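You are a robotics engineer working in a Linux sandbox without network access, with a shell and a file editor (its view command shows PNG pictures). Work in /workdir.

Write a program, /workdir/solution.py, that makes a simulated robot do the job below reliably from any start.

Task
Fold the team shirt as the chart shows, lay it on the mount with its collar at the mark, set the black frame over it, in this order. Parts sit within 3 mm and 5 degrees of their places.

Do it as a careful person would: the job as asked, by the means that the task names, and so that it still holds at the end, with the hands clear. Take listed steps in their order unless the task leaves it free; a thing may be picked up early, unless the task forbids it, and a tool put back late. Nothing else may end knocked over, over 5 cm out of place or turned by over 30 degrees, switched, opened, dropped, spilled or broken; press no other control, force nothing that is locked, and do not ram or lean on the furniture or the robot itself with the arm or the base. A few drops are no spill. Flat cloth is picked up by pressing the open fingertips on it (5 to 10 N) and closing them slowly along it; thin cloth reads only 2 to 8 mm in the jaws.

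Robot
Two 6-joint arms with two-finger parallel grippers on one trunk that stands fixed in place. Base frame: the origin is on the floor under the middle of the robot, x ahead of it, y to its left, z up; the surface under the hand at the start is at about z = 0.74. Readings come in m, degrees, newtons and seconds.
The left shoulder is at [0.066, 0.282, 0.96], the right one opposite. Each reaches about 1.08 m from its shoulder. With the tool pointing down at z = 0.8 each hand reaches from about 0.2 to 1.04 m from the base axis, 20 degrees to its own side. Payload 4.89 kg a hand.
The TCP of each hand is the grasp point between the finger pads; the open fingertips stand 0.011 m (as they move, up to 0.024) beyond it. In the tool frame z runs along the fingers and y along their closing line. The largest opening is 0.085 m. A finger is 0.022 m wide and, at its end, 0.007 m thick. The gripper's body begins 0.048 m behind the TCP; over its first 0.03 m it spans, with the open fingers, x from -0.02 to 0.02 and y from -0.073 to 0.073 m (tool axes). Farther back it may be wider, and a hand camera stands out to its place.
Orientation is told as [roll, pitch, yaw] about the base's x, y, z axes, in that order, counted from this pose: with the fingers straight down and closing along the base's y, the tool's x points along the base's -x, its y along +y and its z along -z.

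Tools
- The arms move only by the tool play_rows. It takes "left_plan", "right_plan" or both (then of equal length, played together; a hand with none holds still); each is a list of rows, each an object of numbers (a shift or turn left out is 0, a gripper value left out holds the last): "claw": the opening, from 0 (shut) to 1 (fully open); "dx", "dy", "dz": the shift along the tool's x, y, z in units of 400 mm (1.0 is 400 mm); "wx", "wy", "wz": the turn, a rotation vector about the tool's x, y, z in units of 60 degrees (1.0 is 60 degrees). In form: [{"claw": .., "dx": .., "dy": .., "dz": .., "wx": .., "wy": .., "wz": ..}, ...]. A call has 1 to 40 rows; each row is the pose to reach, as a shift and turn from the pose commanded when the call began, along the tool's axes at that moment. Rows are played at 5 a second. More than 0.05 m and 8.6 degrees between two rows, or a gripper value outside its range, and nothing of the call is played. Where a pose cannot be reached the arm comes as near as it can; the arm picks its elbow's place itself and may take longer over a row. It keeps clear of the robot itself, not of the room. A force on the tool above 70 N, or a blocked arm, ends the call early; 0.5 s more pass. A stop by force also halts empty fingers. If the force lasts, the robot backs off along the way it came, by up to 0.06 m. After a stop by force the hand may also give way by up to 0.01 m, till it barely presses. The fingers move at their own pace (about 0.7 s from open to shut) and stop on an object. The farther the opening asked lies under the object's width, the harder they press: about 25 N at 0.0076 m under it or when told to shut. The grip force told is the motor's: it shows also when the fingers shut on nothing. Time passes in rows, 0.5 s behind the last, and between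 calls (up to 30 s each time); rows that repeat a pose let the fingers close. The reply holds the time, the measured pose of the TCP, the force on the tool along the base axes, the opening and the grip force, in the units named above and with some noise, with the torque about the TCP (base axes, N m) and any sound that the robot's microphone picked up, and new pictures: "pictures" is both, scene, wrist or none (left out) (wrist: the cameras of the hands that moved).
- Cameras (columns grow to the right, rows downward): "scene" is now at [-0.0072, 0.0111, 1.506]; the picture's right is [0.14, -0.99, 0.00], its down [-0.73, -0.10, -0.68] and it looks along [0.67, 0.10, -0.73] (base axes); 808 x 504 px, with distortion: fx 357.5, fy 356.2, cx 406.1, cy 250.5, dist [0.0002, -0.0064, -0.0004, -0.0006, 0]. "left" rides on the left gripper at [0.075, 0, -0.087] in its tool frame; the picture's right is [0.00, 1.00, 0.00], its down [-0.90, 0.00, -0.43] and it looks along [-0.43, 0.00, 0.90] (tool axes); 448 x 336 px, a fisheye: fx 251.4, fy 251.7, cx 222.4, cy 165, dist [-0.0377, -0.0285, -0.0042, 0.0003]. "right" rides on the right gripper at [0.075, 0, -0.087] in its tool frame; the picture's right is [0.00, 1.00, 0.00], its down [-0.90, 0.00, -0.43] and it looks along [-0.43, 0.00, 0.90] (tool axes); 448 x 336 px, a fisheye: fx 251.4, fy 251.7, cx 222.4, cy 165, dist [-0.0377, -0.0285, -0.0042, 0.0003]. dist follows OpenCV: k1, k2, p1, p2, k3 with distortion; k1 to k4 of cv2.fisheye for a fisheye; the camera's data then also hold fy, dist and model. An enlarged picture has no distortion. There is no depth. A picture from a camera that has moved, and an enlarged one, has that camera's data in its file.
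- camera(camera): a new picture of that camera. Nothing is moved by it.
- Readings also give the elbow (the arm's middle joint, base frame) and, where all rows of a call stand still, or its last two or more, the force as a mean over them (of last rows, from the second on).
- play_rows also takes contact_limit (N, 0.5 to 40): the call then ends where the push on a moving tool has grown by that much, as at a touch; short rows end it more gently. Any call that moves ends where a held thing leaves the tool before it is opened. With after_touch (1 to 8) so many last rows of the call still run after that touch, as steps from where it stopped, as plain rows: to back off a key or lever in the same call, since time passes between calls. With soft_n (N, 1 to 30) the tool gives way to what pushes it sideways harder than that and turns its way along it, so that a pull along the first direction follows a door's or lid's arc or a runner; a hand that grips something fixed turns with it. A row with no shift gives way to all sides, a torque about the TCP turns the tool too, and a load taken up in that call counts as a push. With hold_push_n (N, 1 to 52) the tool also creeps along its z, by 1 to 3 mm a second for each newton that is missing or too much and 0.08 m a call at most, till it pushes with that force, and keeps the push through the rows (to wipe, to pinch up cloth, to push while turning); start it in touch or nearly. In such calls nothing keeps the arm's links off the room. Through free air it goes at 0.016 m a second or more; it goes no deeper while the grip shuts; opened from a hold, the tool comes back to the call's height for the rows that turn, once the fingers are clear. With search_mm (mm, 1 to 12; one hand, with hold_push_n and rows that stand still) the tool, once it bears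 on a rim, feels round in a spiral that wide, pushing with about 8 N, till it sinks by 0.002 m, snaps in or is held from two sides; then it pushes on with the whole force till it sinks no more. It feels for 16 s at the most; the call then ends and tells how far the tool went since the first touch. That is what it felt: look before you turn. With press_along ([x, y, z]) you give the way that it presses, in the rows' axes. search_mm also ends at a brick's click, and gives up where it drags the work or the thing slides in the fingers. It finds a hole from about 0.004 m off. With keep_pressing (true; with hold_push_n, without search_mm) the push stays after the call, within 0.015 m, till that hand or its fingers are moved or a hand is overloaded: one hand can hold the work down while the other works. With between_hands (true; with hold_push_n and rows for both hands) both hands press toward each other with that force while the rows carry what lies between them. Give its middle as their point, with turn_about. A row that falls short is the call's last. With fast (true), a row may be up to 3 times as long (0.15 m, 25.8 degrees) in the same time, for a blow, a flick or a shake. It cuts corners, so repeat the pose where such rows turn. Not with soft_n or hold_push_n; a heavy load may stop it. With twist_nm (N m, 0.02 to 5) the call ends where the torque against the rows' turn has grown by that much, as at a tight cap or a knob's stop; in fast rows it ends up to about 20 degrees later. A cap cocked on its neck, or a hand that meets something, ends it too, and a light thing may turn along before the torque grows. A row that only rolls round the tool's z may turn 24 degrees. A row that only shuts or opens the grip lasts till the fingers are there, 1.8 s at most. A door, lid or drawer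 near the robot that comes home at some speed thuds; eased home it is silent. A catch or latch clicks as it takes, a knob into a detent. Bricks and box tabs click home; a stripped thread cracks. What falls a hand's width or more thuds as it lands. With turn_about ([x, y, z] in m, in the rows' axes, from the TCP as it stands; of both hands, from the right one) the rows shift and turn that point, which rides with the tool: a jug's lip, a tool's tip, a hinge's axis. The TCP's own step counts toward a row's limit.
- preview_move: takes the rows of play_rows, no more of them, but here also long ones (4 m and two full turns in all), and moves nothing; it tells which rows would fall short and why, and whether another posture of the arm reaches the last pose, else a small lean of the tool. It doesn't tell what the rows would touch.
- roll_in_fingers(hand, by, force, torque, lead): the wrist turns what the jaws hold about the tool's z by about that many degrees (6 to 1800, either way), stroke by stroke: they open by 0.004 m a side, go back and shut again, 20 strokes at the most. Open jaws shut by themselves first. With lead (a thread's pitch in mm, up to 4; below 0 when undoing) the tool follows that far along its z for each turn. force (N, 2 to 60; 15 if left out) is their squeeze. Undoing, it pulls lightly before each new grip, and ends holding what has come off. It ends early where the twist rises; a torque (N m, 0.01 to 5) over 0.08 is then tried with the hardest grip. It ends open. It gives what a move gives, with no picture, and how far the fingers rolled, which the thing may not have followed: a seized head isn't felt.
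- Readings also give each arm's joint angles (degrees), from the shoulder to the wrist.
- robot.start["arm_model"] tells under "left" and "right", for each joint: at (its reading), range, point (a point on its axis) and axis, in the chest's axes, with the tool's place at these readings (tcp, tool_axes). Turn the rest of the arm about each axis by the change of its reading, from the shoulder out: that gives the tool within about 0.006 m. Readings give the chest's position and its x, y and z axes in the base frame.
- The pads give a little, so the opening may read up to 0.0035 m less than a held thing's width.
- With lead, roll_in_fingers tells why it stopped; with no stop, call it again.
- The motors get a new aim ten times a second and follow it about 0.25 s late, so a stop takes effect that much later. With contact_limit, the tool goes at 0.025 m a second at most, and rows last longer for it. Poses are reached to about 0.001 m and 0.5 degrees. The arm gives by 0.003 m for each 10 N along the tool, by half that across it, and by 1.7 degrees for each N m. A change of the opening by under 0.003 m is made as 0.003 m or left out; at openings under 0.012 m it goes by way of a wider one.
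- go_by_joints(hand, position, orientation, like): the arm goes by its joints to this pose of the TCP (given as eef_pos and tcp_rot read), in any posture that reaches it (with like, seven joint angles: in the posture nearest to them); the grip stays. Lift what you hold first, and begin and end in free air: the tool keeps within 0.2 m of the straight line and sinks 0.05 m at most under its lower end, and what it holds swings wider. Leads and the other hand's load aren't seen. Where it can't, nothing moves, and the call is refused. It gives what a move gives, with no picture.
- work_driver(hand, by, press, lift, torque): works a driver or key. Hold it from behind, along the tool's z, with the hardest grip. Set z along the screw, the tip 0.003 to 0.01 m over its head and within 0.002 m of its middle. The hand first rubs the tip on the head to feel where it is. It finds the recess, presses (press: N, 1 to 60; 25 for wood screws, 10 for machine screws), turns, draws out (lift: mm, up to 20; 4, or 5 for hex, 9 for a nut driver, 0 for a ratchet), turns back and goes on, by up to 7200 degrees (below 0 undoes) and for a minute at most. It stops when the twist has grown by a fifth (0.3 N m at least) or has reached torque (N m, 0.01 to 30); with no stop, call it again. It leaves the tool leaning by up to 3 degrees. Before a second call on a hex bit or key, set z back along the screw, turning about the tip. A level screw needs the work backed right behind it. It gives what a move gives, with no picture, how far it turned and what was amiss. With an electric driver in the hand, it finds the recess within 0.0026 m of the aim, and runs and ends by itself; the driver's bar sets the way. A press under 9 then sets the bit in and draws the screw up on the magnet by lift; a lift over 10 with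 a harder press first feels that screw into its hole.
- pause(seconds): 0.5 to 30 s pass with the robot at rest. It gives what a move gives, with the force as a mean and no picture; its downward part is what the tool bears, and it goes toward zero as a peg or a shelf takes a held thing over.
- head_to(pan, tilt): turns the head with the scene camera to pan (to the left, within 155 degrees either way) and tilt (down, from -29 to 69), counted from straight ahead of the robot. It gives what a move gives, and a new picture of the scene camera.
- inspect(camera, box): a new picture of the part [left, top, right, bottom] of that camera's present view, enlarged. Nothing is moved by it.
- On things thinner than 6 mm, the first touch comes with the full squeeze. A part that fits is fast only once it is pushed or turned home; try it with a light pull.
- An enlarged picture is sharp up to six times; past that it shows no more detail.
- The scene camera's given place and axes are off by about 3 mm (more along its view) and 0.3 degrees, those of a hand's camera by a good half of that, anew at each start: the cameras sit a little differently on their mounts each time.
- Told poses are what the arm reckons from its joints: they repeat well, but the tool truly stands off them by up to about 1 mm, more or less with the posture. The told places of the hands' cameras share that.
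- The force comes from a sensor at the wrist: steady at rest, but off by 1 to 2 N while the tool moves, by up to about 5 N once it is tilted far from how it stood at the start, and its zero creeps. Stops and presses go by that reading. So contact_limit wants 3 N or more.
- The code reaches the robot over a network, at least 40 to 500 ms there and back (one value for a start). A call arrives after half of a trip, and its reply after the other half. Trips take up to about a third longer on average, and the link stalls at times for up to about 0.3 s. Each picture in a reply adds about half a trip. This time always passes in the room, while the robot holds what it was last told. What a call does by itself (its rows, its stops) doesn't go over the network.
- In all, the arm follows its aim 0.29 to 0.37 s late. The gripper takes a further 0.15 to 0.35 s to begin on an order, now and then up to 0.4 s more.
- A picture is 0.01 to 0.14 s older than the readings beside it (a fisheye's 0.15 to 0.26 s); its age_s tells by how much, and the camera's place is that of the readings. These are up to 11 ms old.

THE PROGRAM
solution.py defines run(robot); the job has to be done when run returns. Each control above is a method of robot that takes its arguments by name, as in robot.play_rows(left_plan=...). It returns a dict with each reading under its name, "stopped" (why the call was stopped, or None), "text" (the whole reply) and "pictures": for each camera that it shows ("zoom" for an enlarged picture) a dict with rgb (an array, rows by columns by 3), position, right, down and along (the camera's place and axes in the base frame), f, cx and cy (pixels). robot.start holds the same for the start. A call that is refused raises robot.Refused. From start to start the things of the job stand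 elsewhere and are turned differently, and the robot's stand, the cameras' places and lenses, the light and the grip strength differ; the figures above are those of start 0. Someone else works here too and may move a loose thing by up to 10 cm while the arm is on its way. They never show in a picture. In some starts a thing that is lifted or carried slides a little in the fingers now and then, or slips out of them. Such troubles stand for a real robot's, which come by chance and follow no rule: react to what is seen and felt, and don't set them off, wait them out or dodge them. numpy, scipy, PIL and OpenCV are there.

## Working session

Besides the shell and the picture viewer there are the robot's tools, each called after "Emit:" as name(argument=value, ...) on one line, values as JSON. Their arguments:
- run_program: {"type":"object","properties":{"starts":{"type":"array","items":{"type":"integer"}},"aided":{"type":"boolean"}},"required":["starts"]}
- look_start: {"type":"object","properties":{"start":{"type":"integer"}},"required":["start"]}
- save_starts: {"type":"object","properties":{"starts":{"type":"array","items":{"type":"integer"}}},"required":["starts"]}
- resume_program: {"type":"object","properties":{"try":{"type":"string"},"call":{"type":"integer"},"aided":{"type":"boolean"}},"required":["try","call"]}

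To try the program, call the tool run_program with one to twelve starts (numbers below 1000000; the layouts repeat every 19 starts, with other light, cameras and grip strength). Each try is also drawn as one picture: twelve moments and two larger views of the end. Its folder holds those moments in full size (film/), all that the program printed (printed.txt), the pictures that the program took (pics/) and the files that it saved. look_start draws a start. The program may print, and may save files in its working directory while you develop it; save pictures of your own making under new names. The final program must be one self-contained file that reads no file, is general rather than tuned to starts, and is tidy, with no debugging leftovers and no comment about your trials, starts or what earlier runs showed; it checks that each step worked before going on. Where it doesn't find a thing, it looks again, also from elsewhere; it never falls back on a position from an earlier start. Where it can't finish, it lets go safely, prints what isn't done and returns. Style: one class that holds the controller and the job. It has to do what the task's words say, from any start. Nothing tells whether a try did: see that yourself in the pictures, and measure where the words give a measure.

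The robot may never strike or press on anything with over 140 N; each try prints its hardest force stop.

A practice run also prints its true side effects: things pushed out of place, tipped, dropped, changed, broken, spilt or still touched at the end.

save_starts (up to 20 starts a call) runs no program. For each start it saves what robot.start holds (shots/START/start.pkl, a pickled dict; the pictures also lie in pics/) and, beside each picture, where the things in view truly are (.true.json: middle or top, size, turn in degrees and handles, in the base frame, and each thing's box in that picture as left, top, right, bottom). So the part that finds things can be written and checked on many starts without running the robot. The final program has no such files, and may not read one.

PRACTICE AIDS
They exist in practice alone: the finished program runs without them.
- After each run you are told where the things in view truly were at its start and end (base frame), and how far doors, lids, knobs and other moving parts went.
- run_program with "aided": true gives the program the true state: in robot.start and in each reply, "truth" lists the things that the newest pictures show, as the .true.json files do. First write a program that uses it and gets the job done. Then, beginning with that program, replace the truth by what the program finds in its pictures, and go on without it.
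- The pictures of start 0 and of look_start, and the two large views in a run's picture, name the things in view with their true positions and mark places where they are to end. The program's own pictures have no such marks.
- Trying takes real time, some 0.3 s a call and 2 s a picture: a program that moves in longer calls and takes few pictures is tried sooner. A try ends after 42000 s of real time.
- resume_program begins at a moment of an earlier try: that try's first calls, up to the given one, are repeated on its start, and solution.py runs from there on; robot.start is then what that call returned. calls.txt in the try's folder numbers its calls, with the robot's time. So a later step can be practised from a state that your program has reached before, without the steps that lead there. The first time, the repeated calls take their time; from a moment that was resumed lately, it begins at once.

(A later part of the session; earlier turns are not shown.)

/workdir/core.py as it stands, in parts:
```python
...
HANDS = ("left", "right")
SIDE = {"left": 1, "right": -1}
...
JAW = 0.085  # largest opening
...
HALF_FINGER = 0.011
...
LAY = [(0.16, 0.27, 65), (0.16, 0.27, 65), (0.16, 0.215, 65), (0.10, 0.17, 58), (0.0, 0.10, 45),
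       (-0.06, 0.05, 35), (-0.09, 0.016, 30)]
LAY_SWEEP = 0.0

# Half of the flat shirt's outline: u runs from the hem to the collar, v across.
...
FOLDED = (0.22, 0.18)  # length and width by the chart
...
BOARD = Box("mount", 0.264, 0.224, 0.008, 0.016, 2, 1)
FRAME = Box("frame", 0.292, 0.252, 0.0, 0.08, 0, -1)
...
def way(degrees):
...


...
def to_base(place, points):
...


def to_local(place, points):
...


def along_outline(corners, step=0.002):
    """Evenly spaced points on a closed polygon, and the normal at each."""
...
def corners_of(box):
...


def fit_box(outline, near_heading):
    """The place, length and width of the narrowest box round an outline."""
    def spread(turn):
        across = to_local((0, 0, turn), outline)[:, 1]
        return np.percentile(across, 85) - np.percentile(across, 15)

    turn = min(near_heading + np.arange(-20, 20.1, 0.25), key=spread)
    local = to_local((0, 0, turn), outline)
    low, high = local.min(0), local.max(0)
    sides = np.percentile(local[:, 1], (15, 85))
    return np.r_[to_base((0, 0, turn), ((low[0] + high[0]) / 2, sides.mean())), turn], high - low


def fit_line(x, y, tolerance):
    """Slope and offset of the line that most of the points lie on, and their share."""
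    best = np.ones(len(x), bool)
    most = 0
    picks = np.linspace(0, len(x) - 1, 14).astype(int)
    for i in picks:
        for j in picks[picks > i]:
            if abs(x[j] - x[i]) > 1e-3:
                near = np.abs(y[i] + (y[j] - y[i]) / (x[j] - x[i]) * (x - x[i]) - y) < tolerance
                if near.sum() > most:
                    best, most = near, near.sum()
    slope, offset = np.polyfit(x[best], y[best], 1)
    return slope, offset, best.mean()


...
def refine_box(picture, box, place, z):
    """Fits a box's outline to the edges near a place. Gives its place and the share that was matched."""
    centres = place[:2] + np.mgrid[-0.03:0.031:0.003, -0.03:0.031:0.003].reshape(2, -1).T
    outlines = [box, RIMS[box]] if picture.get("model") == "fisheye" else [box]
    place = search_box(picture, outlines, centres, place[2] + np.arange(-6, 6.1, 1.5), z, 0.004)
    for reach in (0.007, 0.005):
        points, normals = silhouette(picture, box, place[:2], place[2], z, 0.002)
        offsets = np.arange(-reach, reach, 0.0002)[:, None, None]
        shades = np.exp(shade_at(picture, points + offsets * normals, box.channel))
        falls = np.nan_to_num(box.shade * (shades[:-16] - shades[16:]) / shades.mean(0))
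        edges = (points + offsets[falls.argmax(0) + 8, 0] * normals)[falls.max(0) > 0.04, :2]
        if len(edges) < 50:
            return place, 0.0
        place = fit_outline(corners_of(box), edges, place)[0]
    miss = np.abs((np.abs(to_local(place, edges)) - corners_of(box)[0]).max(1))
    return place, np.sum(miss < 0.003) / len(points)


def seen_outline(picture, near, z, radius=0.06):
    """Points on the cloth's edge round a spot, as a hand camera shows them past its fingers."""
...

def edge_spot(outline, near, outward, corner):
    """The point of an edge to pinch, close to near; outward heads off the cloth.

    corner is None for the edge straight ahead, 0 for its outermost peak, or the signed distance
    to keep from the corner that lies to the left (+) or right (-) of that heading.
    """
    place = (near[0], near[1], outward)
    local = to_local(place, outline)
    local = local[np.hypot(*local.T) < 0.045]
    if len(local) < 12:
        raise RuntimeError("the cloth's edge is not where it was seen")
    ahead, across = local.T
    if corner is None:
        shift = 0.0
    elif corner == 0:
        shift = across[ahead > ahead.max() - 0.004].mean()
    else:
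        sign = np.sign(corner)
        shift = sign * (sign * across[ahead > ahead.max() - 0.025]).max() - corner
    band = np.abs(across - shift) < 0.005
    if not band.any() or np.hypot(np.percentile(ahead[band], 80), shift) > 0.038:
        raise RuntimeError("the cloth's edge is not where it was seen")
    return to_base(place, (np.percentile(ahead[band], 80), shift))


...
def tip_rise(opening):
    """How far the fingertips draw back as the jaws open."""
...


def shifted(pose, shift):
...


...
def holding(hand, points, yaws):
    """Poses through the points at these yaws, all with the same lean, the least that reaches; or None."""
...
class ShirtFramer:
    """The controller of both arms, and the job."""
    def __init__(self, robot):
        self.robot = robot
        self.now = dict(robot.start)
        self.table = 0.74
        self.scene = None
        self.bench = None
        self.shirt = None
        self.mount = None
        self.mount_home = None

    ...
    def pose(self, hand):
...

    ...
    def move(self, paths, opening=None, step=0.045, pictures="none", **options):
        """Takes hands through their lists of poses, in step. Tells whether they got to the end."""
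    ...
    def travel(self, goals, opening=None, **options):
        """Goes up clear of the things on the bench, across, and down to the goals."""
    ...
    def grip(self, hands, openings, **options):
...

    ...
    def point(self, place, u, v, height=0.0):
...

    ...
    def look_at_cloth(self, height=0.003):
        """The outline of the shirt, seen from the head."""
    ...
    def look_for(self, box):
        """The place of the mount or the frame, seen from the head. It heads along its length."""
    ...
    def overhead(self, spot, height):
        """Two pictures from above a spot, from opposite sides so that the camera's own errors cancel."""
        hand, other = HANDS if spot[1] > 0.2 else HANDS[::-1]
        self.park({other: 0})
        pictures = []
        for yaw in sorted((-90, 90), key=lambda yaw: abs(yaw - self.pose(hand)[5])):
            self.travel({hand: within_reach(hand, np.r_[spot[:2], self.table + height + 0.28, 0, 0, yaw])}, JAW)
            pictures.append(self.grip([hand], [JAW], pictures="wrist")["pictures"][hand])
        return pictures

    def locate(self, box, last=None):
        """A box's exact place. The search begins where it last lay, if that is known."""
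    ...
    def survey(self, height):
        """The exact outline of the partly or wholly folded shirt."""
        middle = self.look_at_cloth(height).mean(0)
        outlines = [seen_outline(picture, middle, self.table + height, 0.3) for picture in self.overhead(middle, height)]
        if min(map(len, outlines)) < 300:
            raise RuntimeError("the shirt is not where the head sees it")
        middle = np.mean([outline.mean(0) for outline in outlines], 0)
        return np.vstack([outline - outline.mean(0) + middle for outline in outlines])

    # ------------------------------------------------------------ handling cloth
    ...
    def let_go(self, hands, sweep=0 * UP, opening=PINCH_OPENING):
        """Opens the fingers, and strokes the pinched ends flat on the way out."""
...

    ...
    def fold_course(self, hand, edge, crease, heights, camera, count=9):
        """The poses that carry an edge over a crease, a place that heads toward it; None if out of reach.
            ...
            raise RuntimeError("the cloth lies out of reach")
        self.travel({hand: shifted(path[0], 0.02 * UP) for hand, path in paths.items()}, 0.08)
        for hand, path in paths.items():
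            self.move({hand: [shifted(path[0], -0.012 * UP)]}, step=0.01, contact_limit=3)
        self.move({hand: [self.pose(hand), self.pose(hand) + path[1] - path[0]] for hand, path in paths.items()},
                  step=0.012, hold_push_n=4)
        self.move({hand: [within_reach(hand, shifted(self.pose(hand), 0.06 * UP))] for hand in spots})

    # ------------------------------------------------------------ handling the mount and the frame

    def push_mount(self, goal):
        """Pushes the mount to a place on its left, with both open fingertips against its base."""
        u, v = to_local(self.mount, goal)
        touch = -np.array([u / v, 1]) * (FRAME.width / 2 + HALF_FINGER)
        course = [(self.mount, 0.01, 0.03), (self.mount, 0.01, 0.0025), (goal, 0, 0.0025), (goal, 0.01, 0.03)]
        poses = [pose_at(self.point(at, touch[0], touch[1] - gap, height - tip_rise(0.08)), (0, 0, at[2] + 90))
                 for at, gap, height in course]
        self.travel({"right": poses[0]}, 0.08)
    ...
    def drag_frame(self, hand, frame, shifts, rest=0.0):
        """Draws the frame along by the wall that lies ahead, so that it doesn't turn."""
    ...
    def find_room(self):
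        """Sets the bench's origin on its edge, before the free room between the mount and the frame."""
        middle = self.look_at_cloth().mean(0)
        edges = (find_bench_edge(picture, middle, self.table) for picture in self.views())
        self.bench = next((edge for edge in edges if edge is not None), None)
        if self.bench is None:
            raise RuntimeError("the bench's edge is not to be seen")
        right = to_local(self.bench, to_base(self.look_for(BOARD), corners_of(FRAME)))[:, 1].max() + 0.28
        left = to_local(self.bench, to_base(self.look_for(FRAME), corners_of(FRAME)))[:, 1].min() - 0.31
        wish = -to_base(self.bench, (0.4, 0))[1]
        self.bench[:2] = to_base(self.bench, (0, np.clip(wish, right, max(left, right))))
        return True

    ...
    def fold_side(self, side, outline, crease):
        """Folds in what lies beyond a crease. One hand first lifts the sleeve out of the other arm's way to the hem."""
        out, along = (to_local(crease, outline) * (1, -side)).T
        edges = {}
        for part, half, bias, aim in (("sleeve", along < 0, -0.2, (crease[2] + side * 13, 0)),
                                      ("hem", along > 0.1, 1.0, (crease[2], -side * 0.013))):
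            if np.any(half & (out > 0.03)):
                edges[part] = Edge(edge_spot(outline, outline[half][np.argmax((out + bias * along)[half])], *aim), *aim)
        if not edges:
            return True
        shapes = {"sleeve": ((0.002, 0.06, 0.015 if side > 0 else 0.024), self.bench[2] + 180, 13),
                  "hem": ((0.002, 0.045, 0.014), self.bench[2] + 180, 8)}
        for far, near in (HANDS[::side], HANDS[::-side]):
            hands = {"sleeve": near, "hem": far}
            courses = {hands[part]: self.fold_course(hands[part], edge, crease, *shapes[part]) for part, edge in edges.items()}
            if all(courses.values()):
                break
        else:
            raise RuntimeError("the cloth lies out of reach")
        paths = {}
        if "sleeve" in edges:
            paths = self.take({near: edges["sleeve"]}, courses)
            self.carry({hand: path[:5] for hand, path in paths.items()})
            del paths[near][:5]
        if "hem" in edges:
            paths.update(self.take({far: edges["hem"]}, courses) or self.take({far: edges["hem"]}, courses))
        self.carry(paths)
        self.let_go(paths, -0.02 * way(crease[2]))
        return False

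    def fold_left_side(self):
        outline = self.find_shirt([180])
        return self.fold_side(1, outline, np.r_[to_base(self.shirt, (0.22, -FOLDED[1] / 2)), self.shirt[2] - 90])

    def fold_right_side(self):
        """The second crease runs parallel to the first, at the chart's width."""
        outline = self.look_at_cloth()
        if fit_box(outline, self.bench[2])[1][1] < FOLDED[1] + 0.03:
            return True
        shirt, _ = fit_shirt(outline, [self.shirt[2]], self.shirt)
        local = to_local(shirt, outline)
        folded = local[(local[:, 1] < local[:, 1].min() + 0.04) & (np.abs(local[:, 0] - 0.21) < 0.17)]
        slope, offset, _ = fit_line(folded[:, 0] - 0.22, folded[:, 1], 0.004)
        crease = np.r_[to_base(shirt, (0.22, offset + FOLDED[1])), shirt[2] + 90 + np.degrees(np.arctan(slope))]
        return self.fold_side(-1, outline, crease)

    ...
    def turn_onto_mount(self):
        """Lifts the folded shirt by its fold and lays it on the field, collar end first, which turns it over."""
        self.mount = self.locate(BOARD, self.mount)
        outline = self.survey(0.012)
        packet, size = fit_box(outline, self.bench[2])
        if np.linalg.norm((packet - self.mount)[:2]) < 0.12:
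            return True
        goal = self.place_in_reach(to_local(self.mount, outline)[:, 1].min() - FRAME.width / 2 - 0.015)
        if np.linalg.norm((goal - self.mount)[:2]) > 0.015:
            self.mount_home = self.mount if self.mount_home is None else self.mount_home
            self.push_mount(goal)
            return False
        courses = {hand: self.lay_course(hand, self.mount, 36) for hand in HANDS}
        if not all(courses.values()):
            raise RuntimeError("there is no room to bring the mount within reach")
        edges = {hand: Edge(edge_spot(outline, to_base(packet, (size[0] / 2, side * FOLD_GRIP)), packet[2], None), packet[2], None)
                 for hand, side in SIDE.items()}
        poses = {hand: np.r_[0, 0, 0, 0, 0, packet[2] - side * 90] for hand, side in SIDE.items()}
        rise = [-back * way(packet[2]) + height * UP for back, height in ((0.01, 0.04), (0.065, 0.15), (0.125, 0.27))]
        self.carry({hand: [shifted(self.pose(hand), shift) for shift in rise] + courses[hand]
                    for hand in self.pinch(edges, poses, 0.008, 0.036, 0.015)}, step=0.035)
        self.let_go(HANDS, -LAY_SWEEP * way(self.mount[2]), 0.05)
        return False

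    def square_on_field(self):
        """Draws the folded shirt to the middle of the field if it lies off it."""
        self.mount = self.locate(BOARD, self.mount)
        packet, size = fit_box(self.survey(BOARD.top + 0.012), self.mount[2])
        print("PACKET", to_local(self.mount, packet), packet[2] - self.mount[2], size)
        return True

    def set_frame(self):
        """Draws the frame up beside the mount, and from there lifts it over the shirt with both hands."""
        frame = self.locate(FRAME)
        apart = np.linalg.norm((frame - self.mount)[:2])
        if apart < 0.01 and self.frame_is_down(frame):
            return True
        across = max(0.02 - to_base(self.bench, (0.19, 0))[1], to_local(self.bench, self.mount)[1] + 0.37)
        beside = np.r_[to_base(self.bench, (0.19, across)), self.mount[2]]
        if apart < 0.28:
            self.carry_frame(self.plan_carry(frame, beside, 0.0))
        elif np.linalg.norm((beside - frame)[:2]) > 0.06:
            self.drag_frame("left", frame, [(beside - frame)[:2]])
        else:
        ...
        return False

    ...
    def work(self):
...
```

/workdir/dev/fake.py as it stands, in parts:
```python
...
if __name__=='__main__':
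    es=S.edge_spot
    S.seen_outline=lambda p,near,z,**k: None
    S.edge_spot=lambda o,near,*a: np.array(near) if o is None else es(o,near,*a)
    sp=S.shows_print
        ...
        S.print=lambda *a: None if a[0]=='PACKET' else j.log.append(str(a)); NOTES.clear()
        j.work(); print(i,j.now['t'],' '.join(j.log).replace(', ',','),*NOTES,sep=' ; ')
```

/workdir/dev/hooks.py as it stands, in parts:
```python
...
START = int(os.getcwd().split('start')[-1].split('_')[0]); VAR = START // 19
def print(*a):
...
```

```bash
cd /workdir && for d in dev/keep/014_*; do echo "== $d L$(( ${d##*start} % 19 )) $(grep variant $d/log.txt)"; grep -B3 'carry<fold_hem' $d/log.txt | grep -e press_and_shut -e carry | cut -d'|' -f2,3 | sed 's/F\[[^]]*\]//g'; grep -B2 'carry<turn_onto' $d/log.txt | grep -e press_and_shut -e carry | cut -d'|' -f2,3 | sed 's/F\[[^]]*\]//g' | tail -2 | grep -o 'w0[^|]*' | tr '\n' ' '; echo; done
```

```text
== dev/keep/014_start231 L3 variant 0.015 0
 l [0.8933,0.0505,0.768] r[0.1,0.1,-93.3]  w0.0032 g36.0 | r [0.8842,-0.087,0.7673] r[0.1,0.3,86.7]  w0.0032 g35.8
 l [0.5044,0.0736,0.782] r[0.1,0.1,-93.3]  w0.0032 g35.8 | r [0.4986,-0.0675,0.7823] r[-0.1,-0.3,87.2]  w0.0032 g35.6
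w0.0064 g26.1  w0.0069 g7.4 w0.0055 g23.6  w0.006 g4.3 
== dev/keep/014_start240 L12 variant 0.015 0
 l [0.9508,0.0536,0.7693] r[0.3,-19.9,-69.6]  w0.002 g44.7 | r [0.9619,-0.0914,0.7695] r[-0.2,-24.1,80.6]  w0.0024 g45.2
 l [0.5613,0.0213,0.7821] r[-0.1,-0.3,-99.5]  w0.002 g44.7 | r [0.5786,-0.1265,0.7848] r[0.3,-0.1,110.2]  w0.002 g45.0
w0.0055 g44.4  w0.0059 g44.9 w0.0048 g44.7  w0.0053 g45.0 
== dev/keep/014_start252 L5 variant 0.024 1
 l [0.9335,0.1092,0.7683] r[-0.3,-8.2,-88.3]  w0.0029 g39.6
 r [0.9411,-0.0144,0.7695] r[0.0,-28.2,83.4]  w0.0029 g39.6
 l [0.5492,0.0999,0.782] r[0.1,0.2,-88.5]  w0.0029 g40.1 | r [0.5519,-0.0247,0.7825] r[-0.2,-0.1,83.7]  w0.0029 g39.6
w0.0035 g13.2  w0.0058 g39.9 w0.0035 g13.7  w0.0051 g39.5 
== dev/keep/014_start262 L15 variant 0.024 1
 l [0.9558,0.0593,0.7696] r[0.4,-20.4,-68.0]  w0.0027 g24.0 | r [0.9706,-0.0692,0.7694] r[0.1,-28.1,74.0]  w0.003 g24.1
 l [0.564,0.0152,0.7836] r[0.0,0.3,-98.1]  w0.0027 g23.3 | r [0.5934,-0.114,0.78] r[-0.3,0.1,103.6]  w0.003 g23.7
w0.0084 g19.0  w0.0065 g15.3 w0.0072 g15.3  w0.0046 g23.8 
== dev/keep/014_start273 L7 variant 0.015 2
 l [0.8926,0.1707,0.768] r[-0.1,0.1,-83.0]  w0.002 g37.1
 r [0.9178,0.0271,0.7692] r[0.1,-32.5,88.8]  w0.0027 g37.0
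 l [0.5184,0.1252,0.7833] r[0.1,-0.4,-82.9]  w0.002 g36.7 | r [0.5219,-0.0187,0.7824] r[0.0,0.4,89.0]  w0.0027 g36.9
w0.0047 g36.5  w0.006 g36.7 w0.004 g36.6  w0.0055 g36.9 
== dev/keep/014_start284 L18 variant 0.015 2
 l [0.9316,-0.0011,0.7692] r[0.0,-32.1,-87.3]  w0.0032 g21.8
 r [0.9327,-0.1411,0.7673] r[-0.1,-4.1,92.6]  w0.0039 g22.1
 l [0.5416,-0.0211,0.7829] r[0.1,-0.1,-87.5]  w0.0032 g21.7 | r [0.5493,-0.1586,0.7835] r[0.5,-0.1,92.2]  w0.0039 g21.9
w0.0071 g21.5  w0.0064 g21.9 w0.0064 g21.5  w0.0053 g22.0 
== dev/keep/014_start285 L0 variant 0.024 0
 l [0.9103,0.0382,0.7685] r[0.2,-11.9,-93.8]  w0.0032 g34.1
 r [0.8977,-0.074,0.7682] r[-0.3,-0.4,85.8]  w0.0032 g11.1
 l [0.5203,0.0734,0.7844] r[-0.2,-0.1,-94.3]  w0.0032 g33.7 | r [0.5161,-0.0478,0.7829] r[0.2,0.5,85.8]  w0.0032 g10.9
w0.006 g25.6  w0.0052 g22.3 w0.0056 g24.3  w0.0036 g33.8 
== dev/keep/014_start293 L8 variant 0.024 0
 l [0.9217,0.176,0.7674] r[0.3,-0.1,-70.4]  w0.0024 g40.7
 r [0.9288,0.0459,0.7693] r[-0.1,-32.1,79.9]  w0.0027 g10.5
 l [0.5311,0.1488,0.7831] r[-0.2,0.2,-100.6]  w0.0024 g40.7 | r [0.5466,0.02,0.7814] r[-0.1,-0.1,109.2]  w0.0027 g9.0
w0.0064 g40.7  w0.0056 g41.6 w0.0056 g40.7  w0.0048 g40.8 
== dev/keep/014_start305 L1 variant 0.015 1
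 l [0.9558,-0.0158,0.7689] r[0.3,-32.4,-72.7]  w0.0026 g33.7
 r [0.9393,-0.1681,0.7678] r[-0.3,-0.1,69.2]  w0.0029 g34.2
 l [0.5677,0.0159,0.7831] r[0.0,-3.8,-102.0]  w0.0026 g34.2 | r [0.5531,-0.133,0.7835] r[0.4,-0.2,99.5]  w0.0029 g33.5
w0.0064 g33.4  w0.0038 g34.2 w0.0061 g33.6  w0.0032 g34.0 
== dev/keep/014_start317 L13 variant 0.015 1
 l [0.8627,-0.0493,0.7687] r[0.1,-8.0,-86.3]  w0.0024 g28.0 | r [0.8661,-0.1813,0.7677] r[0.2,-0.2,93.7]  w0.0031 g27.8
 l [0.472,-0.0702,0.7839] r[0.0,-0.3,-86.1]  w0.0024 g27.6 | r [0.4845,-0.2066,0.7821] r[-0.2,0.3,93.7]  w0.0031 g27.7
w0.0079 g17.4  w0.006 g27.6 w0.0067 g14.3  w0.0055 g27.7 
== dev/keep/014_start334 L11 variant 0.024 2

== dev/keep/014_start337 L14 variant 0.024 2
 l [0.936,0.1087,0.7693] r[0.0,-4.3,-68.5]  w0.0028 g36.3
 r [0.9441,-0.0167,0.7694] r[-0.5,-28.1,81.6]  w0.0025 g36.2
 l [0.5456,0.0664,0.7838] r[-0.2,0.2,-98.4]  w0.0028 g35.6 | r [0.5638,-0.058,0.7835] r[0.2,-0.3,111.4]  w0.0019 g35.9
w0.0059 g35.8  w0.0065 g36.1 w0.0056 g35.7  w0.0056 g35.8 
```

```bash
cd /workdir && cp core.py dev/core_014.py && python3 - <<'E'
import re
s=open('core.py').read()
def rep(a,b,n=1):
    global s
    assert s.count(a)>=1,a
    s=s.replace(a,b)
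i=s.index('def fit_box('); j=s.index('def fit_line(')
s=s[:i]+'''def fit_box(outline, near_heading):
    """The place, length and width of the box round an outline that heads as the outline's two sides do."""
    turn = min(near_heading + np.arange(-30, 31), key=lambda turn: np.ptp(to_local((0, 0, turn), outline), axis=0).prod())
    local = to_local((0, 0, turn), outline)
    u, v = (local - (local.min(0) + local.max(0)) / 2).T
    sides = [(np.abs(u) < 0.65 * u.max()) & (side * v > 0) for side in (1, -1)]
    turn += np.degrees(np.mean([np.polyfit(u[side], v[side], 1)[0] for side in sides]))
    local = to_local((0, 0, turn), outline)
    return np.r_[to_base((0, 0, turn), (local.min(0) + local.max(0)) / 2), turn], np.ptp(local, axis=0)


'''+s[j:]
rep('''       (-0.06, 0.05, 35), (-0.09, 0.016, 30)]
LAY_SWEEP = 0.0
''','''       (-0.06, 0.05, 25), (-0.09, 0.011, 12)]
TAPER = {1: 0, -1: 4}
''')
rep("self.let_go(HANDS, -LAY_SWEEP * way","self.let_go(HANDS, -0.025 * way")
rep("return place, np.sum(miss < 0.003) / len(points)","return place, np.sum(miss < 0.003) / max(np.isfinite(shades).all(0).sum(), 0.7 * len(points))")
rep('''        """Sets the bench's origin on its edge, before the free room between the mount and the frame."""
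''','''        """Sets the bench's origin on its edge, before the free room between the mount and the frame.

        A frame that stands where both arms have to work is drawn a little aside.
        """
''')
rep('''        left = to_local(self.bench, to_base(self.look_for(FRAME), corners_of(FRAME)))[:, 1].min() - 0.31
        wish = -to_base(self.bench, (0.4, 0))[1]
''','''        frame = self.look_for(FRAME)
        u, v = to_local(self.bench, to_base(frame, along_outline(corners_of(FRAME))[0])).T
        left = np.min(v - np.interp(u, (0.2, 0.3), (0.31, 0.28)))
        wish = -to_base(self.bench, (0.4, 0))[1]
        if left < wish - 0.15:
            goal = to_base(self.bench, (0.18, to_local(self.bench, frame)[1] + wish - 0.13 - left))
            frame = self.locate(FRAME, frame)
            self.drag_frame("left", frame, [goal - frame[:2]])
            return False
''')
rep('''        shapes = {"sleeve": ((0.002, 0.06, 0.015 if side > 0 else 0.024), self.bench[2] + 180, 13),
                  "hem": ((0.002, 0.045, 0.014), self.bench[2] + 180, 8)}''','''        shapes = {"sleeve": (crease + (0, 0, side * TAPER[side]), (0.002, 0.06, 0.015 if side > 0 else 0.024), self.bench[2] + 180, 13),
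                  "hem": (crease, (0.002, 0.045, 0.014), self.bench[2] + 180, 8)}''')
rep("self.fold_course(hands[part], edge, crease, *shapes[part])","self.fold_course(hands[part], edge, *shapes[part])")
rep("(0.22, -FOLDED[1] / 2))","(0.22, -FOLDED[1] / 2 - 0.003))")
rep("(0.22, offset + FOLDED[1]))","(0.22, offset + FOLDED[1] - 0.002))")
# overhead pictures are kept
rep('''        self.scene = None
''','''        self.scene = None
        self.above = []
''')
rep('''        pictures = []
        for yaw in sorted(''','''        self.above = []
        for yaw in sorted(''')
rep('''            pictures.append(self.grip([hand], [JAW], pictures="wrist")["pictures"][hand])
        return pictures
''','''            self.above.append(self.grip([hand], [JAW], pictures="wrist")["pictures"][hand])
        return self.above
''')
rep('''        outlines = [seen_outline(picture, middle, self.table + height, 0.3) for picture in self.overhead(middle, height)]
        if min(map(len, outlines)) < 300:
            raise RuntimeError("the shirt is not where the head sees it")
        middle = np.mean([outline.mean(0) for outline in outlines], 0)
        return np.vstack([outline - outline.mean(0) + middle for outline in outlines])
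''','''        return merged_outline(self.overhead(middle, height), middle, self.table + height)
''')
rep('''def edge_spot(''','''def merged_outline(pictures, near, z):
    """The cloth's outlines in several pictures from above, laid on their common middle."""
    outlines = [seen_outline(picture, near, z, 0.3) for picture in pictures]
    if min(map(len, outlines)) < 300:
        raise RuntimeError("the shirt is not under the hand's camera")
    middle = np.mean([outline.mean(0) for outline in outlines], 0)
    return np.vstack([outline - outline.mean(0) + middle for outline in outlines])


def edge_spot(''')
rep('''    # ------------------------------------------------------------ handling the mount and the frame
''','''    def pat_sides(self, half_width, u=0.06, opening=0.05):
        """Pushes the shoulders of the shirt on the field in from both sides, with the fingers' flanks."""
        course = [(0.13, 0.04), (0.13, 0.004), (half_width, 0.004), (half_width, 0.004), (0.12, 0.004), (0.125, 0.06)]
        paths = {hand: holding(hand, [self.point(self.mount, u, side * (v + HALF_FINGER), BOARD.top + height - tip_rise(opening))
                                      for v, height in course], [self.mount[2] - side * 90] * len(course))
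                 for hand, side in SIDE.items()}
        if not all(paths.values()):
            raise RuntimeError("the field lies out of reach")
        for hand, path in paths.items():
            if path[0][4]:
                paths[hand] = [shifted(pose, -SIDE[hand] * HALF_FINGER * min(1, 4 * abs(np.sin(np.radians(pose[4])))) * -way(self.mount[2] + 90)) for pose in path]
        self.travel({hand: path[0] for hand, path in paths.items()}, opening)
        self.move({hand: path[1:] for hand, path in paths.items()}, step=0.012)

    # ------------------------------------------------------------ handling the mount and the frame
''')
i=s.index('    def square_on_field('); j=s.index('    def set_frame(')
s=s[:i]+'''    def measure_on_field(self):
        self.mount = self.locate(BOARD, self.mount)
        return fit_box(merged_outline(self.above, self.mount, self.table + BOARD.top + 0.012), self.mount[2])

    def square_on_field(self):
        """Draws the folded shirt to the middle of the field if it lies off it."""
        packet, size = self.measure_on_field()
        print("PACKET", to_local(self.mount, packet), packet[2] - self.mount[2], size)
        return True

'''+s[j:]
open('core.py','w').write(s)
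E
cat > dev/x5.py <<'E'
def dev(robot):
    TAPER[-1] = (0, 4, 7)[VAR % 3]; TAPER[1] = (0, 0, 2)[VAR % 3]
    print('variant', TAPER, VAR % 2)
    j = ShirtFramer(robot)
    def look():
        packet, size = j.measure_on_field(); print("PACKET", to_local(j.mount, packet), packet[2] - j.mount[2], size)
        for t in j.now.get('truth', []):
            if 'team' in t['name']: print('   LAID', to_local(j.mount, t['centre']), to_local(j.mount, t['neck']), t['top_z'])
        return packet
    def slide(p): j.slide({h: (0, s * .066, -s * 90) for h, s in SIDE.items()}, p, j.mount, BOARD.top + .015)
    def square():
        p = look()
        if VAR % 2:
            slide(p); look(); j.pat_sides(.082); look()
        else:
            j.pat_sides(.074); slide(look()); look()
        return True
    j.square_on_field = square
    if START % 19 != 11: j.set_frame = j.put_mount_back = lambda: True
    j.work()
E
python3 - <<'E'
import re
s=open('/workdir/dev/fake.py').read()
s=s.replace("    es=S.edge_spot\n","    es=S.edge_spot\n    S.merged_outline=lambda *a: j.look_at_cloth()\n")
s=s.replace("j.work(); print(","exec(os.environ.get('PRE','')); j.work(); print(")
open('/workdir/dev/fake.py','w').write(s)
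E
PRE='def sq():
    p=j.measure_on_field()[0]; j.pat_sides(.08); j.slide({h: (0, s * .066, -s * 90) for h, s in S.SIDE.items()}, p, j.mount, .03); return True
j.square_on_field=sq' python3 dev/fake.py
```

```text
0 ; 422.6 ; [0,0] [-8,0] [0,-4] [0,0] push[-0.01  0.03] [0,0] slide0.00 drag carry[0,0] drag
1 ; 425.9 ; [0,0] [-24,0] [0,-4] [0,0] push[-0.02  0.13] [0,0] slide0.00 drag carry[0,0] drag
2 ; 424.5 ; [0,0] [-24,0] [0,-4] [0,0] push[-0.02  0.12] [0,0] slide-0.00 drag carry[0,0] drag
3 ; 344.2 ; [0,0] [0,0] [0,0] [0,0] [0,0] slide0.00 drag carry[0,0]
4 ; 351.1 ; [0,0] [0,0] [0,-28] [0,0] [0,0] slide0.00 drag carry[0,0]
5 ; 350.1 ; [0,0] [-4,0] [0,-24] [0,0] [0,0] slide-0.00 drag carry[0,0]
6 ; 347.2 ; [0,0] [0,0] [0,-8] [0,0] [0,0] slide0.00 drag carry[0,0]
7 ; 351.1 ; [0,0] [0,0] [0,-20] [0,0] [0,0] slide-0.00 drag carry[0,0]
8 ; 353.1 ; [0,0] [0,0] [0,-32] [0,0] [0,0] slide-0.00 drag carry[0,0]
9 ; 424.3 ; [0,0] [-12,0] [0,-12] [0,0] push[-0.01  0.04] [0,0] slide-0.00 drag carry[0,0] drag
10 ; 349.7 ; [0,0] [0,0] [0,-16] [0,0] [0,0] slide0.00 drag carry[0,0]
11 ; 500.1 ; drag [-8,0] [40,0] [0,-4] slide0.14 [0,0] push[-0.05  0.3 ] [0,0] slide0.14 drag carry[0,0] drag
12 ; 426.0 ; [0,0] [-20,0] [0,-16] [0,0] push[-0.03  0.15] [0,0] slide-0.00 drag carry[0,0] drag
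13 ; 422.6 ; [0,0] [-8,0] [0,0] [0,0] push[-0.02  0.12] [0,0] slide0.00 drag carry[0,0] drag
14 ; 426.1 ; [0,0] [-4,0] [0,-20] [0,0] push[-0.01  0.07] [0,0] slide0.00 drag carry[0,0] drag
15 ; 464.2 ; [0,0] [-4,0] [0,36] slide-0.13 [0,0] push[-0.01  0.05] [0,0] slide-0.13 drag carry[0,0] drag
16 ; 422.9 ; [0,0] [-16,0] [0,-4] [0,0] push[-0.01  0.06] [0,0] slide0.00 drag carry[0,0] drag
17 ; 425.5 ; [0,0] [-12,0] [0,-8] [0,0] push[-0.01  0.06] [0,0] slide0.00 drag carry[0,0] drag
18 ; 426.5 ; [0,0] [-24,0] [0,-8] [0,0] push[-0.03  0.16] [0,0] slide0.00 drag carry[0,0] drag
```

```bash
cd /workdir && ./mk x5
```

```text
(no output)
```

Emit:
run_program(starts=[353,346,363,376,386,389,409,415,435,429,449,438], aided=true)

```text
start 353: the program ran to its end; ended at 583 s after 230 calls; force stops 0; side effects: none; picture: runs/015_start353/film.png
truly, at the start (base frame, m): red team shirt middle [0.834, -0.197, 0.742], its own corners (two of the hem, then the upper outer ends) [[0.61, -0.02, 0.742], [0.595, -0.353, 0.742], [0.937, -0.455, 0.743], [0.96, 0.05, 0.743]], the middle of its top edge [1.037, -0.207, 0.742], 100% lying open; black box frame middle [0.825, 0.264, 0.78], turned 164.0 degrees; shirt mount middle [0.737, -0.62, 0.748], turned -96.0 degrees
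truly, at the end (base frame, m): red team shirt middle [0.724, -0.331, 0.768], its own corners (two of the hem, then the upper outer ends) [[0.817, -0.248, 0.769], [0.8, -0.394, 0.762], [0.776, -0.283, 0.761], [0.755, -0.388, 0.769]], the middle of its top edge [0.843, -0.342, 0.758], 30% lying open; black box frame middle [0.794, 0.333, 0.78], turned 164.0 degrees

start 346: the program ran to its end; ended at 416 s after 156 calls; force stops 0; side effects: none; picture: runs/015_start346/film.png
truly, at the start (base frame, m): red team shirt middle [0.753, 0.114, 0.742], its own corners (two of the hem, then the upper outer ends) [[0.497, 0.239, 0.742], [0.553, -0.089, 0.742], [0.909, -0.116, 0.743], [0.824, 0.382, 0.743]], the middle of its top edge [0.953, 0.148, 0.742], 100% lying open; black box frame middle [0.629, 0.537, 0.78], turned -80.0 degrees; shirt mount middle [0.749, -0.32, 0.748], turned -83.0 degrees
truly, at the end (base frame, m): red team shirt middle [0.741, -0.319, 0.767], its own corners (two of the hem, then the upper outer ends) [[0.839, -0.259, 0.766], [0.842, -0.369, 0.76], [0.775, -0.278, 0.764], [0.799, -0.354, 0.769]], the middle of its top edge [0.852, -0.302, 0.758], 28% lying open; black box frame middle [0.629, 0.537, 0.78], turned -80.0 degrees
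truly, parts that move: white mailer left inner wall turns from 90 (shut) to 0 (open) degrees: -0 at the start, -0 to -0 on the way, -0 at the end; white mailer left wall top turns from 90 (shut) to 0 (open) degrees: -0 at the start, -0 to -0 on the way, -0 at the end; white mailer left back ear turns from 90 (shut) to 0 (open) degrees: 0 at the start, 0 to 0 on the way, 0 at the end; white mailer left outer wall turns from 90 (shut) to 0 (open) degrees: 0 at the start, 0 to 0 on the way, 0 at the end; white mailer left lid wing turns from 90 (shut) to 0 (open) degrees: 0 at the start, 0 to 0 on the way, 0 at the end

start 363: the program ran to its end; ended at 424 s after 172 calls; force stops 0; side effects: none; picture: runs/015_start363/film.png
truly, at the start (base frame, m): red team shirt middle [0.766, -0.05, 0.742], its own corners (two of the hem, then the upper outer ends) [[0.526, 0.104, 0.742], [0.544, -0.229, 0.742], [0.895, -0.296, 0.743], [0.867, 0.208, 0.743]], the middle of its top edge [0.969, -0.039, 0.742], 100% lying open; black box frame middle [0.699, 0.374, 0.78], turned 94.0 degrees; shirt mount middle [0.713, -0.481, 0.748], turned -90.0 degrees
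truly, at the end (base frame, m): red team shirt middle [0.694, -0.365, 0.769], its own corners (two of the hem, then the upper outer ends) [[0.787, -0.332, 0.758], [0.8, -0.415, 0.761], [0.734, -0.316, 0.768], [0.731, -0.389, 0.769]], the middle of its top edge [0.801, -0.372, 0.758], 26% lying open; black box frame middle [0.699, 0.374, 0.78], turned 94.0 degrees
truly, parts that move: white mailer left inner wall turns from 90 (shut) to 0 (open) degrees: -0 at the start, -0 to -0 on the way, -0 at the end; white mailer left wall top turns from 90 (shut) to 0 (open) degrees: -0 at the start, -0 to -0 on the way, -0 at the end; white mailer left back ear turns from 90 (shut) to 0 (open) degrees: 0 at the start, 0 to 0 on the way, 0 at the end; white mailer left outer wall turns from 90 (shut) to 0 (open) degrees: 0 at the start, 0 to 0 on the way, 0 at the end; white mailer left lid wing turns from 90 (shut) to 0 (open) degrees: 0 at the start, 0 to 0 on the way, 0 at the end

start 376: the program ran to its end; ended at 319 s after 131 calls; force stops 0; side effects: none; picture: runs/015_start376/film.png
truly, at the start (base frame, m): red team shirt middle [0.83, 0.134, 0.742], its own corners (two of the hem, then the upper outer ends) [[0.573, 0.259, 0.742], [0.63, -0.069, 0.742], [0.986, -0.095, 0.743], [0.9, 0.402, 0.743]], the middle of its top edge [1.03, 0.168, 0.742], 100% lying open; black box frame middle [0.694, 0.605, 0.78], turned -160.0 degrees; shirt mount middle [0.826, -0.3, 0.748], turned -83.0 degrees
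truly, at the end (base frame, m): red team shirt middle [0.738, -0.019, 0.747], its own corners (two of the hem, then the upper outer ends) [[0.956, 0.019, 0.752], [0.962, -0.03, 0.757], [0.641, 0.041, 0.765], [0.633, -0.081, 0.755]], the middle of its top edge [0.547, -0.031, 0.719], 47% lying open; black box frame middle [0.694, 0.605, 0.78], turned -160.0 degrees

start 386: the program ran to its end; ended at 384 s after 155 calls; force stops 0; side effects: none; picture: runs/015_start386/film.png
truly, at the start (base frame, m): red team shirt middle [0.722, 0.048, 0.742], its own corners (two of the hem, then the upper outer ends) [[0.475, 0.191, 0.742], [0.507, -0.14, 0.742], [0.86, -0.193, 0.743], [0.812, 0.31, 0.743]], the middle of its top edge [0.924, 0.067, 0.742], 100% lying open; black box frame middle [0.717, 0.512, 0.78], turned 3.0 degrees; shirt mount middle [0.686, -0.385, 0.748], turned -88.0 degrees
truly, at the end (base frame, m): red team shirt middle [0.675, -0.383, 0.768], its own corners (two of the hem, then the upper outer ends) [[0.772, -0.333, 0.761], [0.773, -0.438, 0.759], [0.71, -0.317, 0.766], [0.711, -0.423, 0.769]], the middle of its top edge [0.788, -0.371, 0.758], 27% lying open; black box frame middle [0.717, 0.512, 0.78], turned 3.0 degrees
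truly, parts that move: white mailer left inner wall turns from 90 (shut) to 0 (open) degrees: -0 at the start, -0 to -0 on the way, -0 at the end; white mailer left wall top turns from 90 (shut) to 0 (open) degrees: -0 at the start, -0 to -0 on the way, -0 at the end; white mailer left back ear turns from 90 (shut) to 0 (open) degrees: 0 at the start, 0 to 0 on the way, 0 at the end; white mailer left outer wall turns from 90 (shut) to 0 (open) degrees: 0 at the start, 0 to 0 on the way, 0 at the end; white mailer left lid wing turns from 90 (shut) to 0 (open) degrees: 0 at the start, 0 to 0 on the way, 0 at the end

start 389: the program ran to its end; ended at 424 s after 172 calls; force stops 0; side effects: none; picture: runs/015_start389/film.png
truly, at the start (base frame, m): red team shirt middle [0.755, 0.017, 0.742], its own corners (two of the hem, then the upper outer ends) [[0.525, 0.185, 0.742], [0.522, -0.148, 0.742], [0.868, -0.236, 0.743], [0.872, 0.268, 0.743]], the middle of its top edge [0.958, 0.015, 0.742], 100% lying open; black box frame middle [0.72, 0.491, 0.78], turned 34.0 degrees; shirt mount middle [0.675, -0.409, 0.748], turned -93.0 degrees
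truly, at the end (base frame, m): red team shirt middle [0.662, -0.365, 0.767], its own corners (two of the hem, then the upper outer ends) [[0.763, -0.316, 0.761], [0.736, -0.466, 0.764], [0.723, -0.342, 0.761], [0.697, -0.432, 0.773]], the middle of its top edge [0.782, -0.33, 0.758], 30% lying open; black box frame middle [0.72, 0.491, 0.78], turned 34.0 degrees
truly, parts that move: white mailer left inner wall turns from 90 (shut) to 0 (open) degrees: -0 at the start, -0 to -0 on the way, -0 at the end; white mailer left wall top turns from 90 (shut) to 0 (open) degrees: -0 at the start, -0 to -0 on the way, -0 at the end; white mailer left outer wall turns from 90 (shut) to 0 (open) degrees: 0 at the start, 0 to 0 on the way, 0 at the end; white mailer left back ear turns from 90 (shut) to 0 (open) degrees: 0 at the start, 0 to 0 on the way, 0 at the end; white mailer left lid wing turns from 90 (shut) to 0 (open) degrees: 0 at the start, 0 to 0 on the way, 0 at the end

start 409: the program ran to its end; ended at 407 s after 156 calls; force stops 0; side effects: none; picture: runs/015_start409/film.png
truly, at the start (base frame, m): red team shirt middle [0.701, 0.08, 0.742], its own corners (two of the hem, then the upper outer ends) [[0.45, 0.216, 0.742], [0.491, -0.114, 0.742], [0.845, -0.157, 0.743], [0.783, 0.344, 0.743]], the middle of its top edge [0.902, 0.104, 0.742], 100% lying open; black box frame middle [0.649, 0.493, 0.78], turned -89.0 degrees; shirt mount middle [0.726, -0.349, 0.748], turned -83.0 degrees
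truly, at the end (base frame, m): red team shirt middle [0.716, -0.351, 0.768], its own corners (two of the hem, then the upper outer ends) [[0.814, -0.298, 0.762], [0.822, -0.392, 0.762], [0.731, -0.289, 0.767], [0.772, -0.393, 0.77]], the middle of its top edge [0.828, -0.33, 0.758], 28% lying open; black box frame middle [0.649, 0.493, 0.78], turned -89.0 degrees
truly, parts that move: white mailer left inner wall turns from 90 (shut) to 0 (open) degrees: -0 at the start, -0 to -0 on the way, -0 at the end; white mailer left wall top turns from 90 (shut) to 0 (open) degrees: -0 at the start, -0 to -0 on the way, -0 at the end; white mailer left back ear turns from 90 (shut) to 0 (open) degrees: 0 at the start, 0 to 0 on the way, 0 at the end; white mailer left outer wall turns from 90 (shut) to 0 (open) degrees: 0 at the start, 0 to 0 on the way, 0 at the end; white mailer left lid wing turns from 90 (shut) to 0 (open) degrees: 0 at the start, 0 to 0 on the way, 0 at the end

start 415: the program ran to its end; ended at 446 s after 175 calls; force stops 0; side effects: none; picture: runs/015_start415/film.png
truly, at the start (base frame, m): red team shirt middle [0.746, -0.004, 0.742], its own corners (two of the hem, then the upper outer ends) [[0.512, 0.158, 0.742], [0.518, -0.175, 0.742], [0.866, -0.255, 0.743], [0.856, 0.25, 0.743]], the middle of its top edge [0.949, -0.001, 0.742], 100% lying open; black box frame middle [0.723, 0.458, 0.78], turned 29.0 degrees; shirt mount middle [0.678, -0.433, 0.748], turned -92.0 degrees
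truly, at the end (base frame, m): red team shirt middle [0.661, -0.376, 0.767], its own corners (two of the hem, then the upper outer ends) [[0.767, -0.334, 0.762], [0.757, -0.431, 0.76], [0.703, -0.33, 0.766], [0.708, -0.44, 0.771]], the middle of its top edge [0.778, -0.379, 0.758], 28% lying open; black box frame middle [0.723, 0.458, 0.78], turned 29.0 degrees
truly, parts that move: white mailer left inner wall turns from 90 (shut) to 0 (open) degrees: -0 at the start, -0 to -0 on the way, -0 at the end; white mailer left wall top turns from 90 (shut) to 0 (open) degrees: -0 at the start, -0 to -0 on the way, -0 at the end; white mailer left back ear turns from 90 (shut) to 0 (open) degrees: 0 at the start, 0 to 0 on the way, 0 at the end; white mailer left outer wall turns from 90 (shut) to 0 (open) degrees: 0 at the start, 0 to 0 on the way, 0 at the end; white mailer left lid wing turns from 90 (shut) to 0 (open) degrees: 0 at the start, 0 to 0 on the way, 0 at the end

start 435: the program ran to its end; ended at 423 s after 172 calls; force stops 0; side effects: none; picture: runs/015_start435/film.png
truly, at the start (base frame, m): red team shirt middle [0.718, -0.051, 0.742], its own corners (two of the hem, then the upper outer ends) [[0.496, 0.128, 0.742], [0.478, -0.204, 0.742], [0.818, -0.309, 0.743], [0.846, 0.195, 0.743]], the middle of its top edge [0.92, -0.062, 0.742], 100% lying open; black box frame middle [0.773, 0.47, 0.78], turned 101.0 degrees; shirt mount middle [0.655, -0.44, 0.748], turned -96.0 degrees; shirt chart middle [1.002, -0.402, 0.873], turned -94.0 degrees
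truly, at the end (base frame, m): red team shirt middle [0.646, -0.393, 0.768], its own corners (two of the hem, then the upper outer ends) [[0.749, -0.354, 0.763], [0.739, -0.46, 0.762], [0.686, -0.343, 0.765], [0.672, -0.432, 0.768]], the middle of its top edge [0.76, -0.405, 0.758], 27% lying open; black box frame middle [0.773, 0.47, 0.78], turned 101.0 degrees; shirt mount middle [0.656, -0.395, 0.748], turned -96.0 degrees
truly, parts that move: white mailer left inner wall turns from 90 (shut) to 0 (open) degrees: -0 at the start, -0 to -0 on the way, -0 at the end; white mailer left back ear turns from 90 (shut) to 0 (open) degrees: 0 at the start, 0 to 0 on the way, 0 at the end; white mailer left lid wing turns from 90 (shut) to 0 (open) degrees: 0 at the start, 0 to 0 on the way, 0 at the end; white mailer left wall top turns from 90 (shut) to 0 (open) degrees: -0 at the start, -0 to -0 on the way, -0 at the end

start 429: the program ran to its end; ended at 616 s after 228 calls; force stops 0; side effects: none; picture: runs/015_start429/film.png
truly, at the start (base frame, m): red team shirt middle [0.834, -0.197, 0.742], its own corners (two of the hem, then the upper outer ends) [[0.61, -0.02, 0.742], [0.595, -0.353, 0.742], [0.937, -0.455, 0.743], [0.96, 0.05, 0.743]], the middle of its top edge [1.037, -0.207, 0.742], 100% lying open; black box frame middle [0.825, 0.264, 0.78], turned 164.0 degrees; shirt mount middle [0.737, -0.62, 0.748], turned -96.0 degrees
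truly, at the end (base frame, m): red team shirt middle [0.723, -0.328, 0.769], its own corners (two of the hem, then the upper outer ends) [[0.814, -0.259, 0.768], [0.819, -0.391, 0.76], [0.771, -0.272, 0.763], [0.749, -0.359, 0.771]], the middle of its top edge [0.833, -0.348, 0.758], 28% lying open; black box frame middle [0.802, 0.332, 0.78], turned 165.0 degrees

start 449: the program ran to its end; ended at 434 s after 171 calls; force stops 0; side effects: none; picture: runs/015_start449/film.png
truly, at the start (base frame, m): red team shirt middle [0.823, -0.032, 0.742], its own corners (two of the hem, then the upper outer ends) [[0.573, 0.108, 0.742], [0.611, -0.223, 0.742], [0.965, -0.269, 0.743], [0.908, 0.232, 0.743]], the middle of its top edge [1.024, -0.009, 0.742], 100% lying open; black box frame middle [0.821, 0.475, 0.78], turned -50.0 degrees; shirt mount middle [0.808, -0.428, 0.748], turned -87.0 degrees
truly, at the end (base frame, m): red team shirt middle [0.772, -0.282, 0.768], its own corners (two of the hem, then the upper outer ends) [[0.868, -0.228, 0.76], [0.876, -0.347, 0.76], [0.775, -0.208, 0.768], [0.807, -0.321, 0.768]], the middle of its top edge [0.891, -0.278, 0.758], 28% lying open; black box frame middle [0.821, 0.475, 0.78], turned -50.0 degrees
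truly, parts that move: white mailer left inner wall turns from 90 (shut) to 0 (open) degrees: -0 at the start, -0 to -0 on the way, -0 at the end; white mailer left wall top turns from 90 (shut) to 0 (open) degrees: -0 at the start, -0 to -0 on the way, -0 at the end; white mailer left back ear turns from 90 (shut) to 0 (open) degrees: 0 at the start, 0 to 0 on the way, 0 at the end; white mailer left outer wall turns from 90 (shut) to 0 (open) degrees: 0 at the start, 0 to 0 on the way, 0 at the end; white mailer left lid wing turns from 90 (shut) to 0 (open) degrees: 0 at the start, 0 to 0 on the way, 0 at the end; white mailer left front ear turns from 90 (shut) to 0 (open) degrees: 0 at the start, 0 to 0 on the way, 0 at the end

start 438: the program ran to its end; ended at 424 s after 172 calls; force stops 0; side effects: none; picture: runs/015_start438/film.png
truly, at the start (base frame, m): red team shirt middle [0.781, -0.074, 0.742], its own corners (two of the hem, then the upper outer ends) [[0.557, 0.103, 0.742], [0.542, -0.23, 0.742], [0.885, -0.331, 0.743], [0.907, 0.173, 0.743]], the middle of its top edge [0.983, -0.083, 0.742], 100% lying open; black box frame middle [0.775, 0.411, 0.78], turned -169.0 degrees; shirt mount middle [0.686, -0.497, 0.748], turned -95.0 degrees
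truly, at the end (base frame, m): red team shirt middle [0.675, -0.371, 0.768], its own corners (two of the hem, then the upper outer ends) [[0.79, -0.329, 0.764], [0.781, -0.42, 0.761], [0.696, -0.309, 0.765], [0.701, -0.4, 0.77]], the middle of its top edge [0.785, -0.402, 0.761], 27% lying open; black box frame middle [0.775, 0.411, 0.78], turned -169.0 degrees
truly, parts that move: white mailer left inner wall turns from 90 (shut) to 0 (open) degrees: -0 at the start, -0 to -0 on the way, -0 at the end; white mailer left back ear turns from 90 (shut) to 0 (open) degrees: 0 at the start, 0 to 0 on the way, 0 at the end; white mailer left lid wing turns from 90 (shut) to 0 (open) degrees: 0 at the start, 0 to 0 on the way, 0 at the end
```

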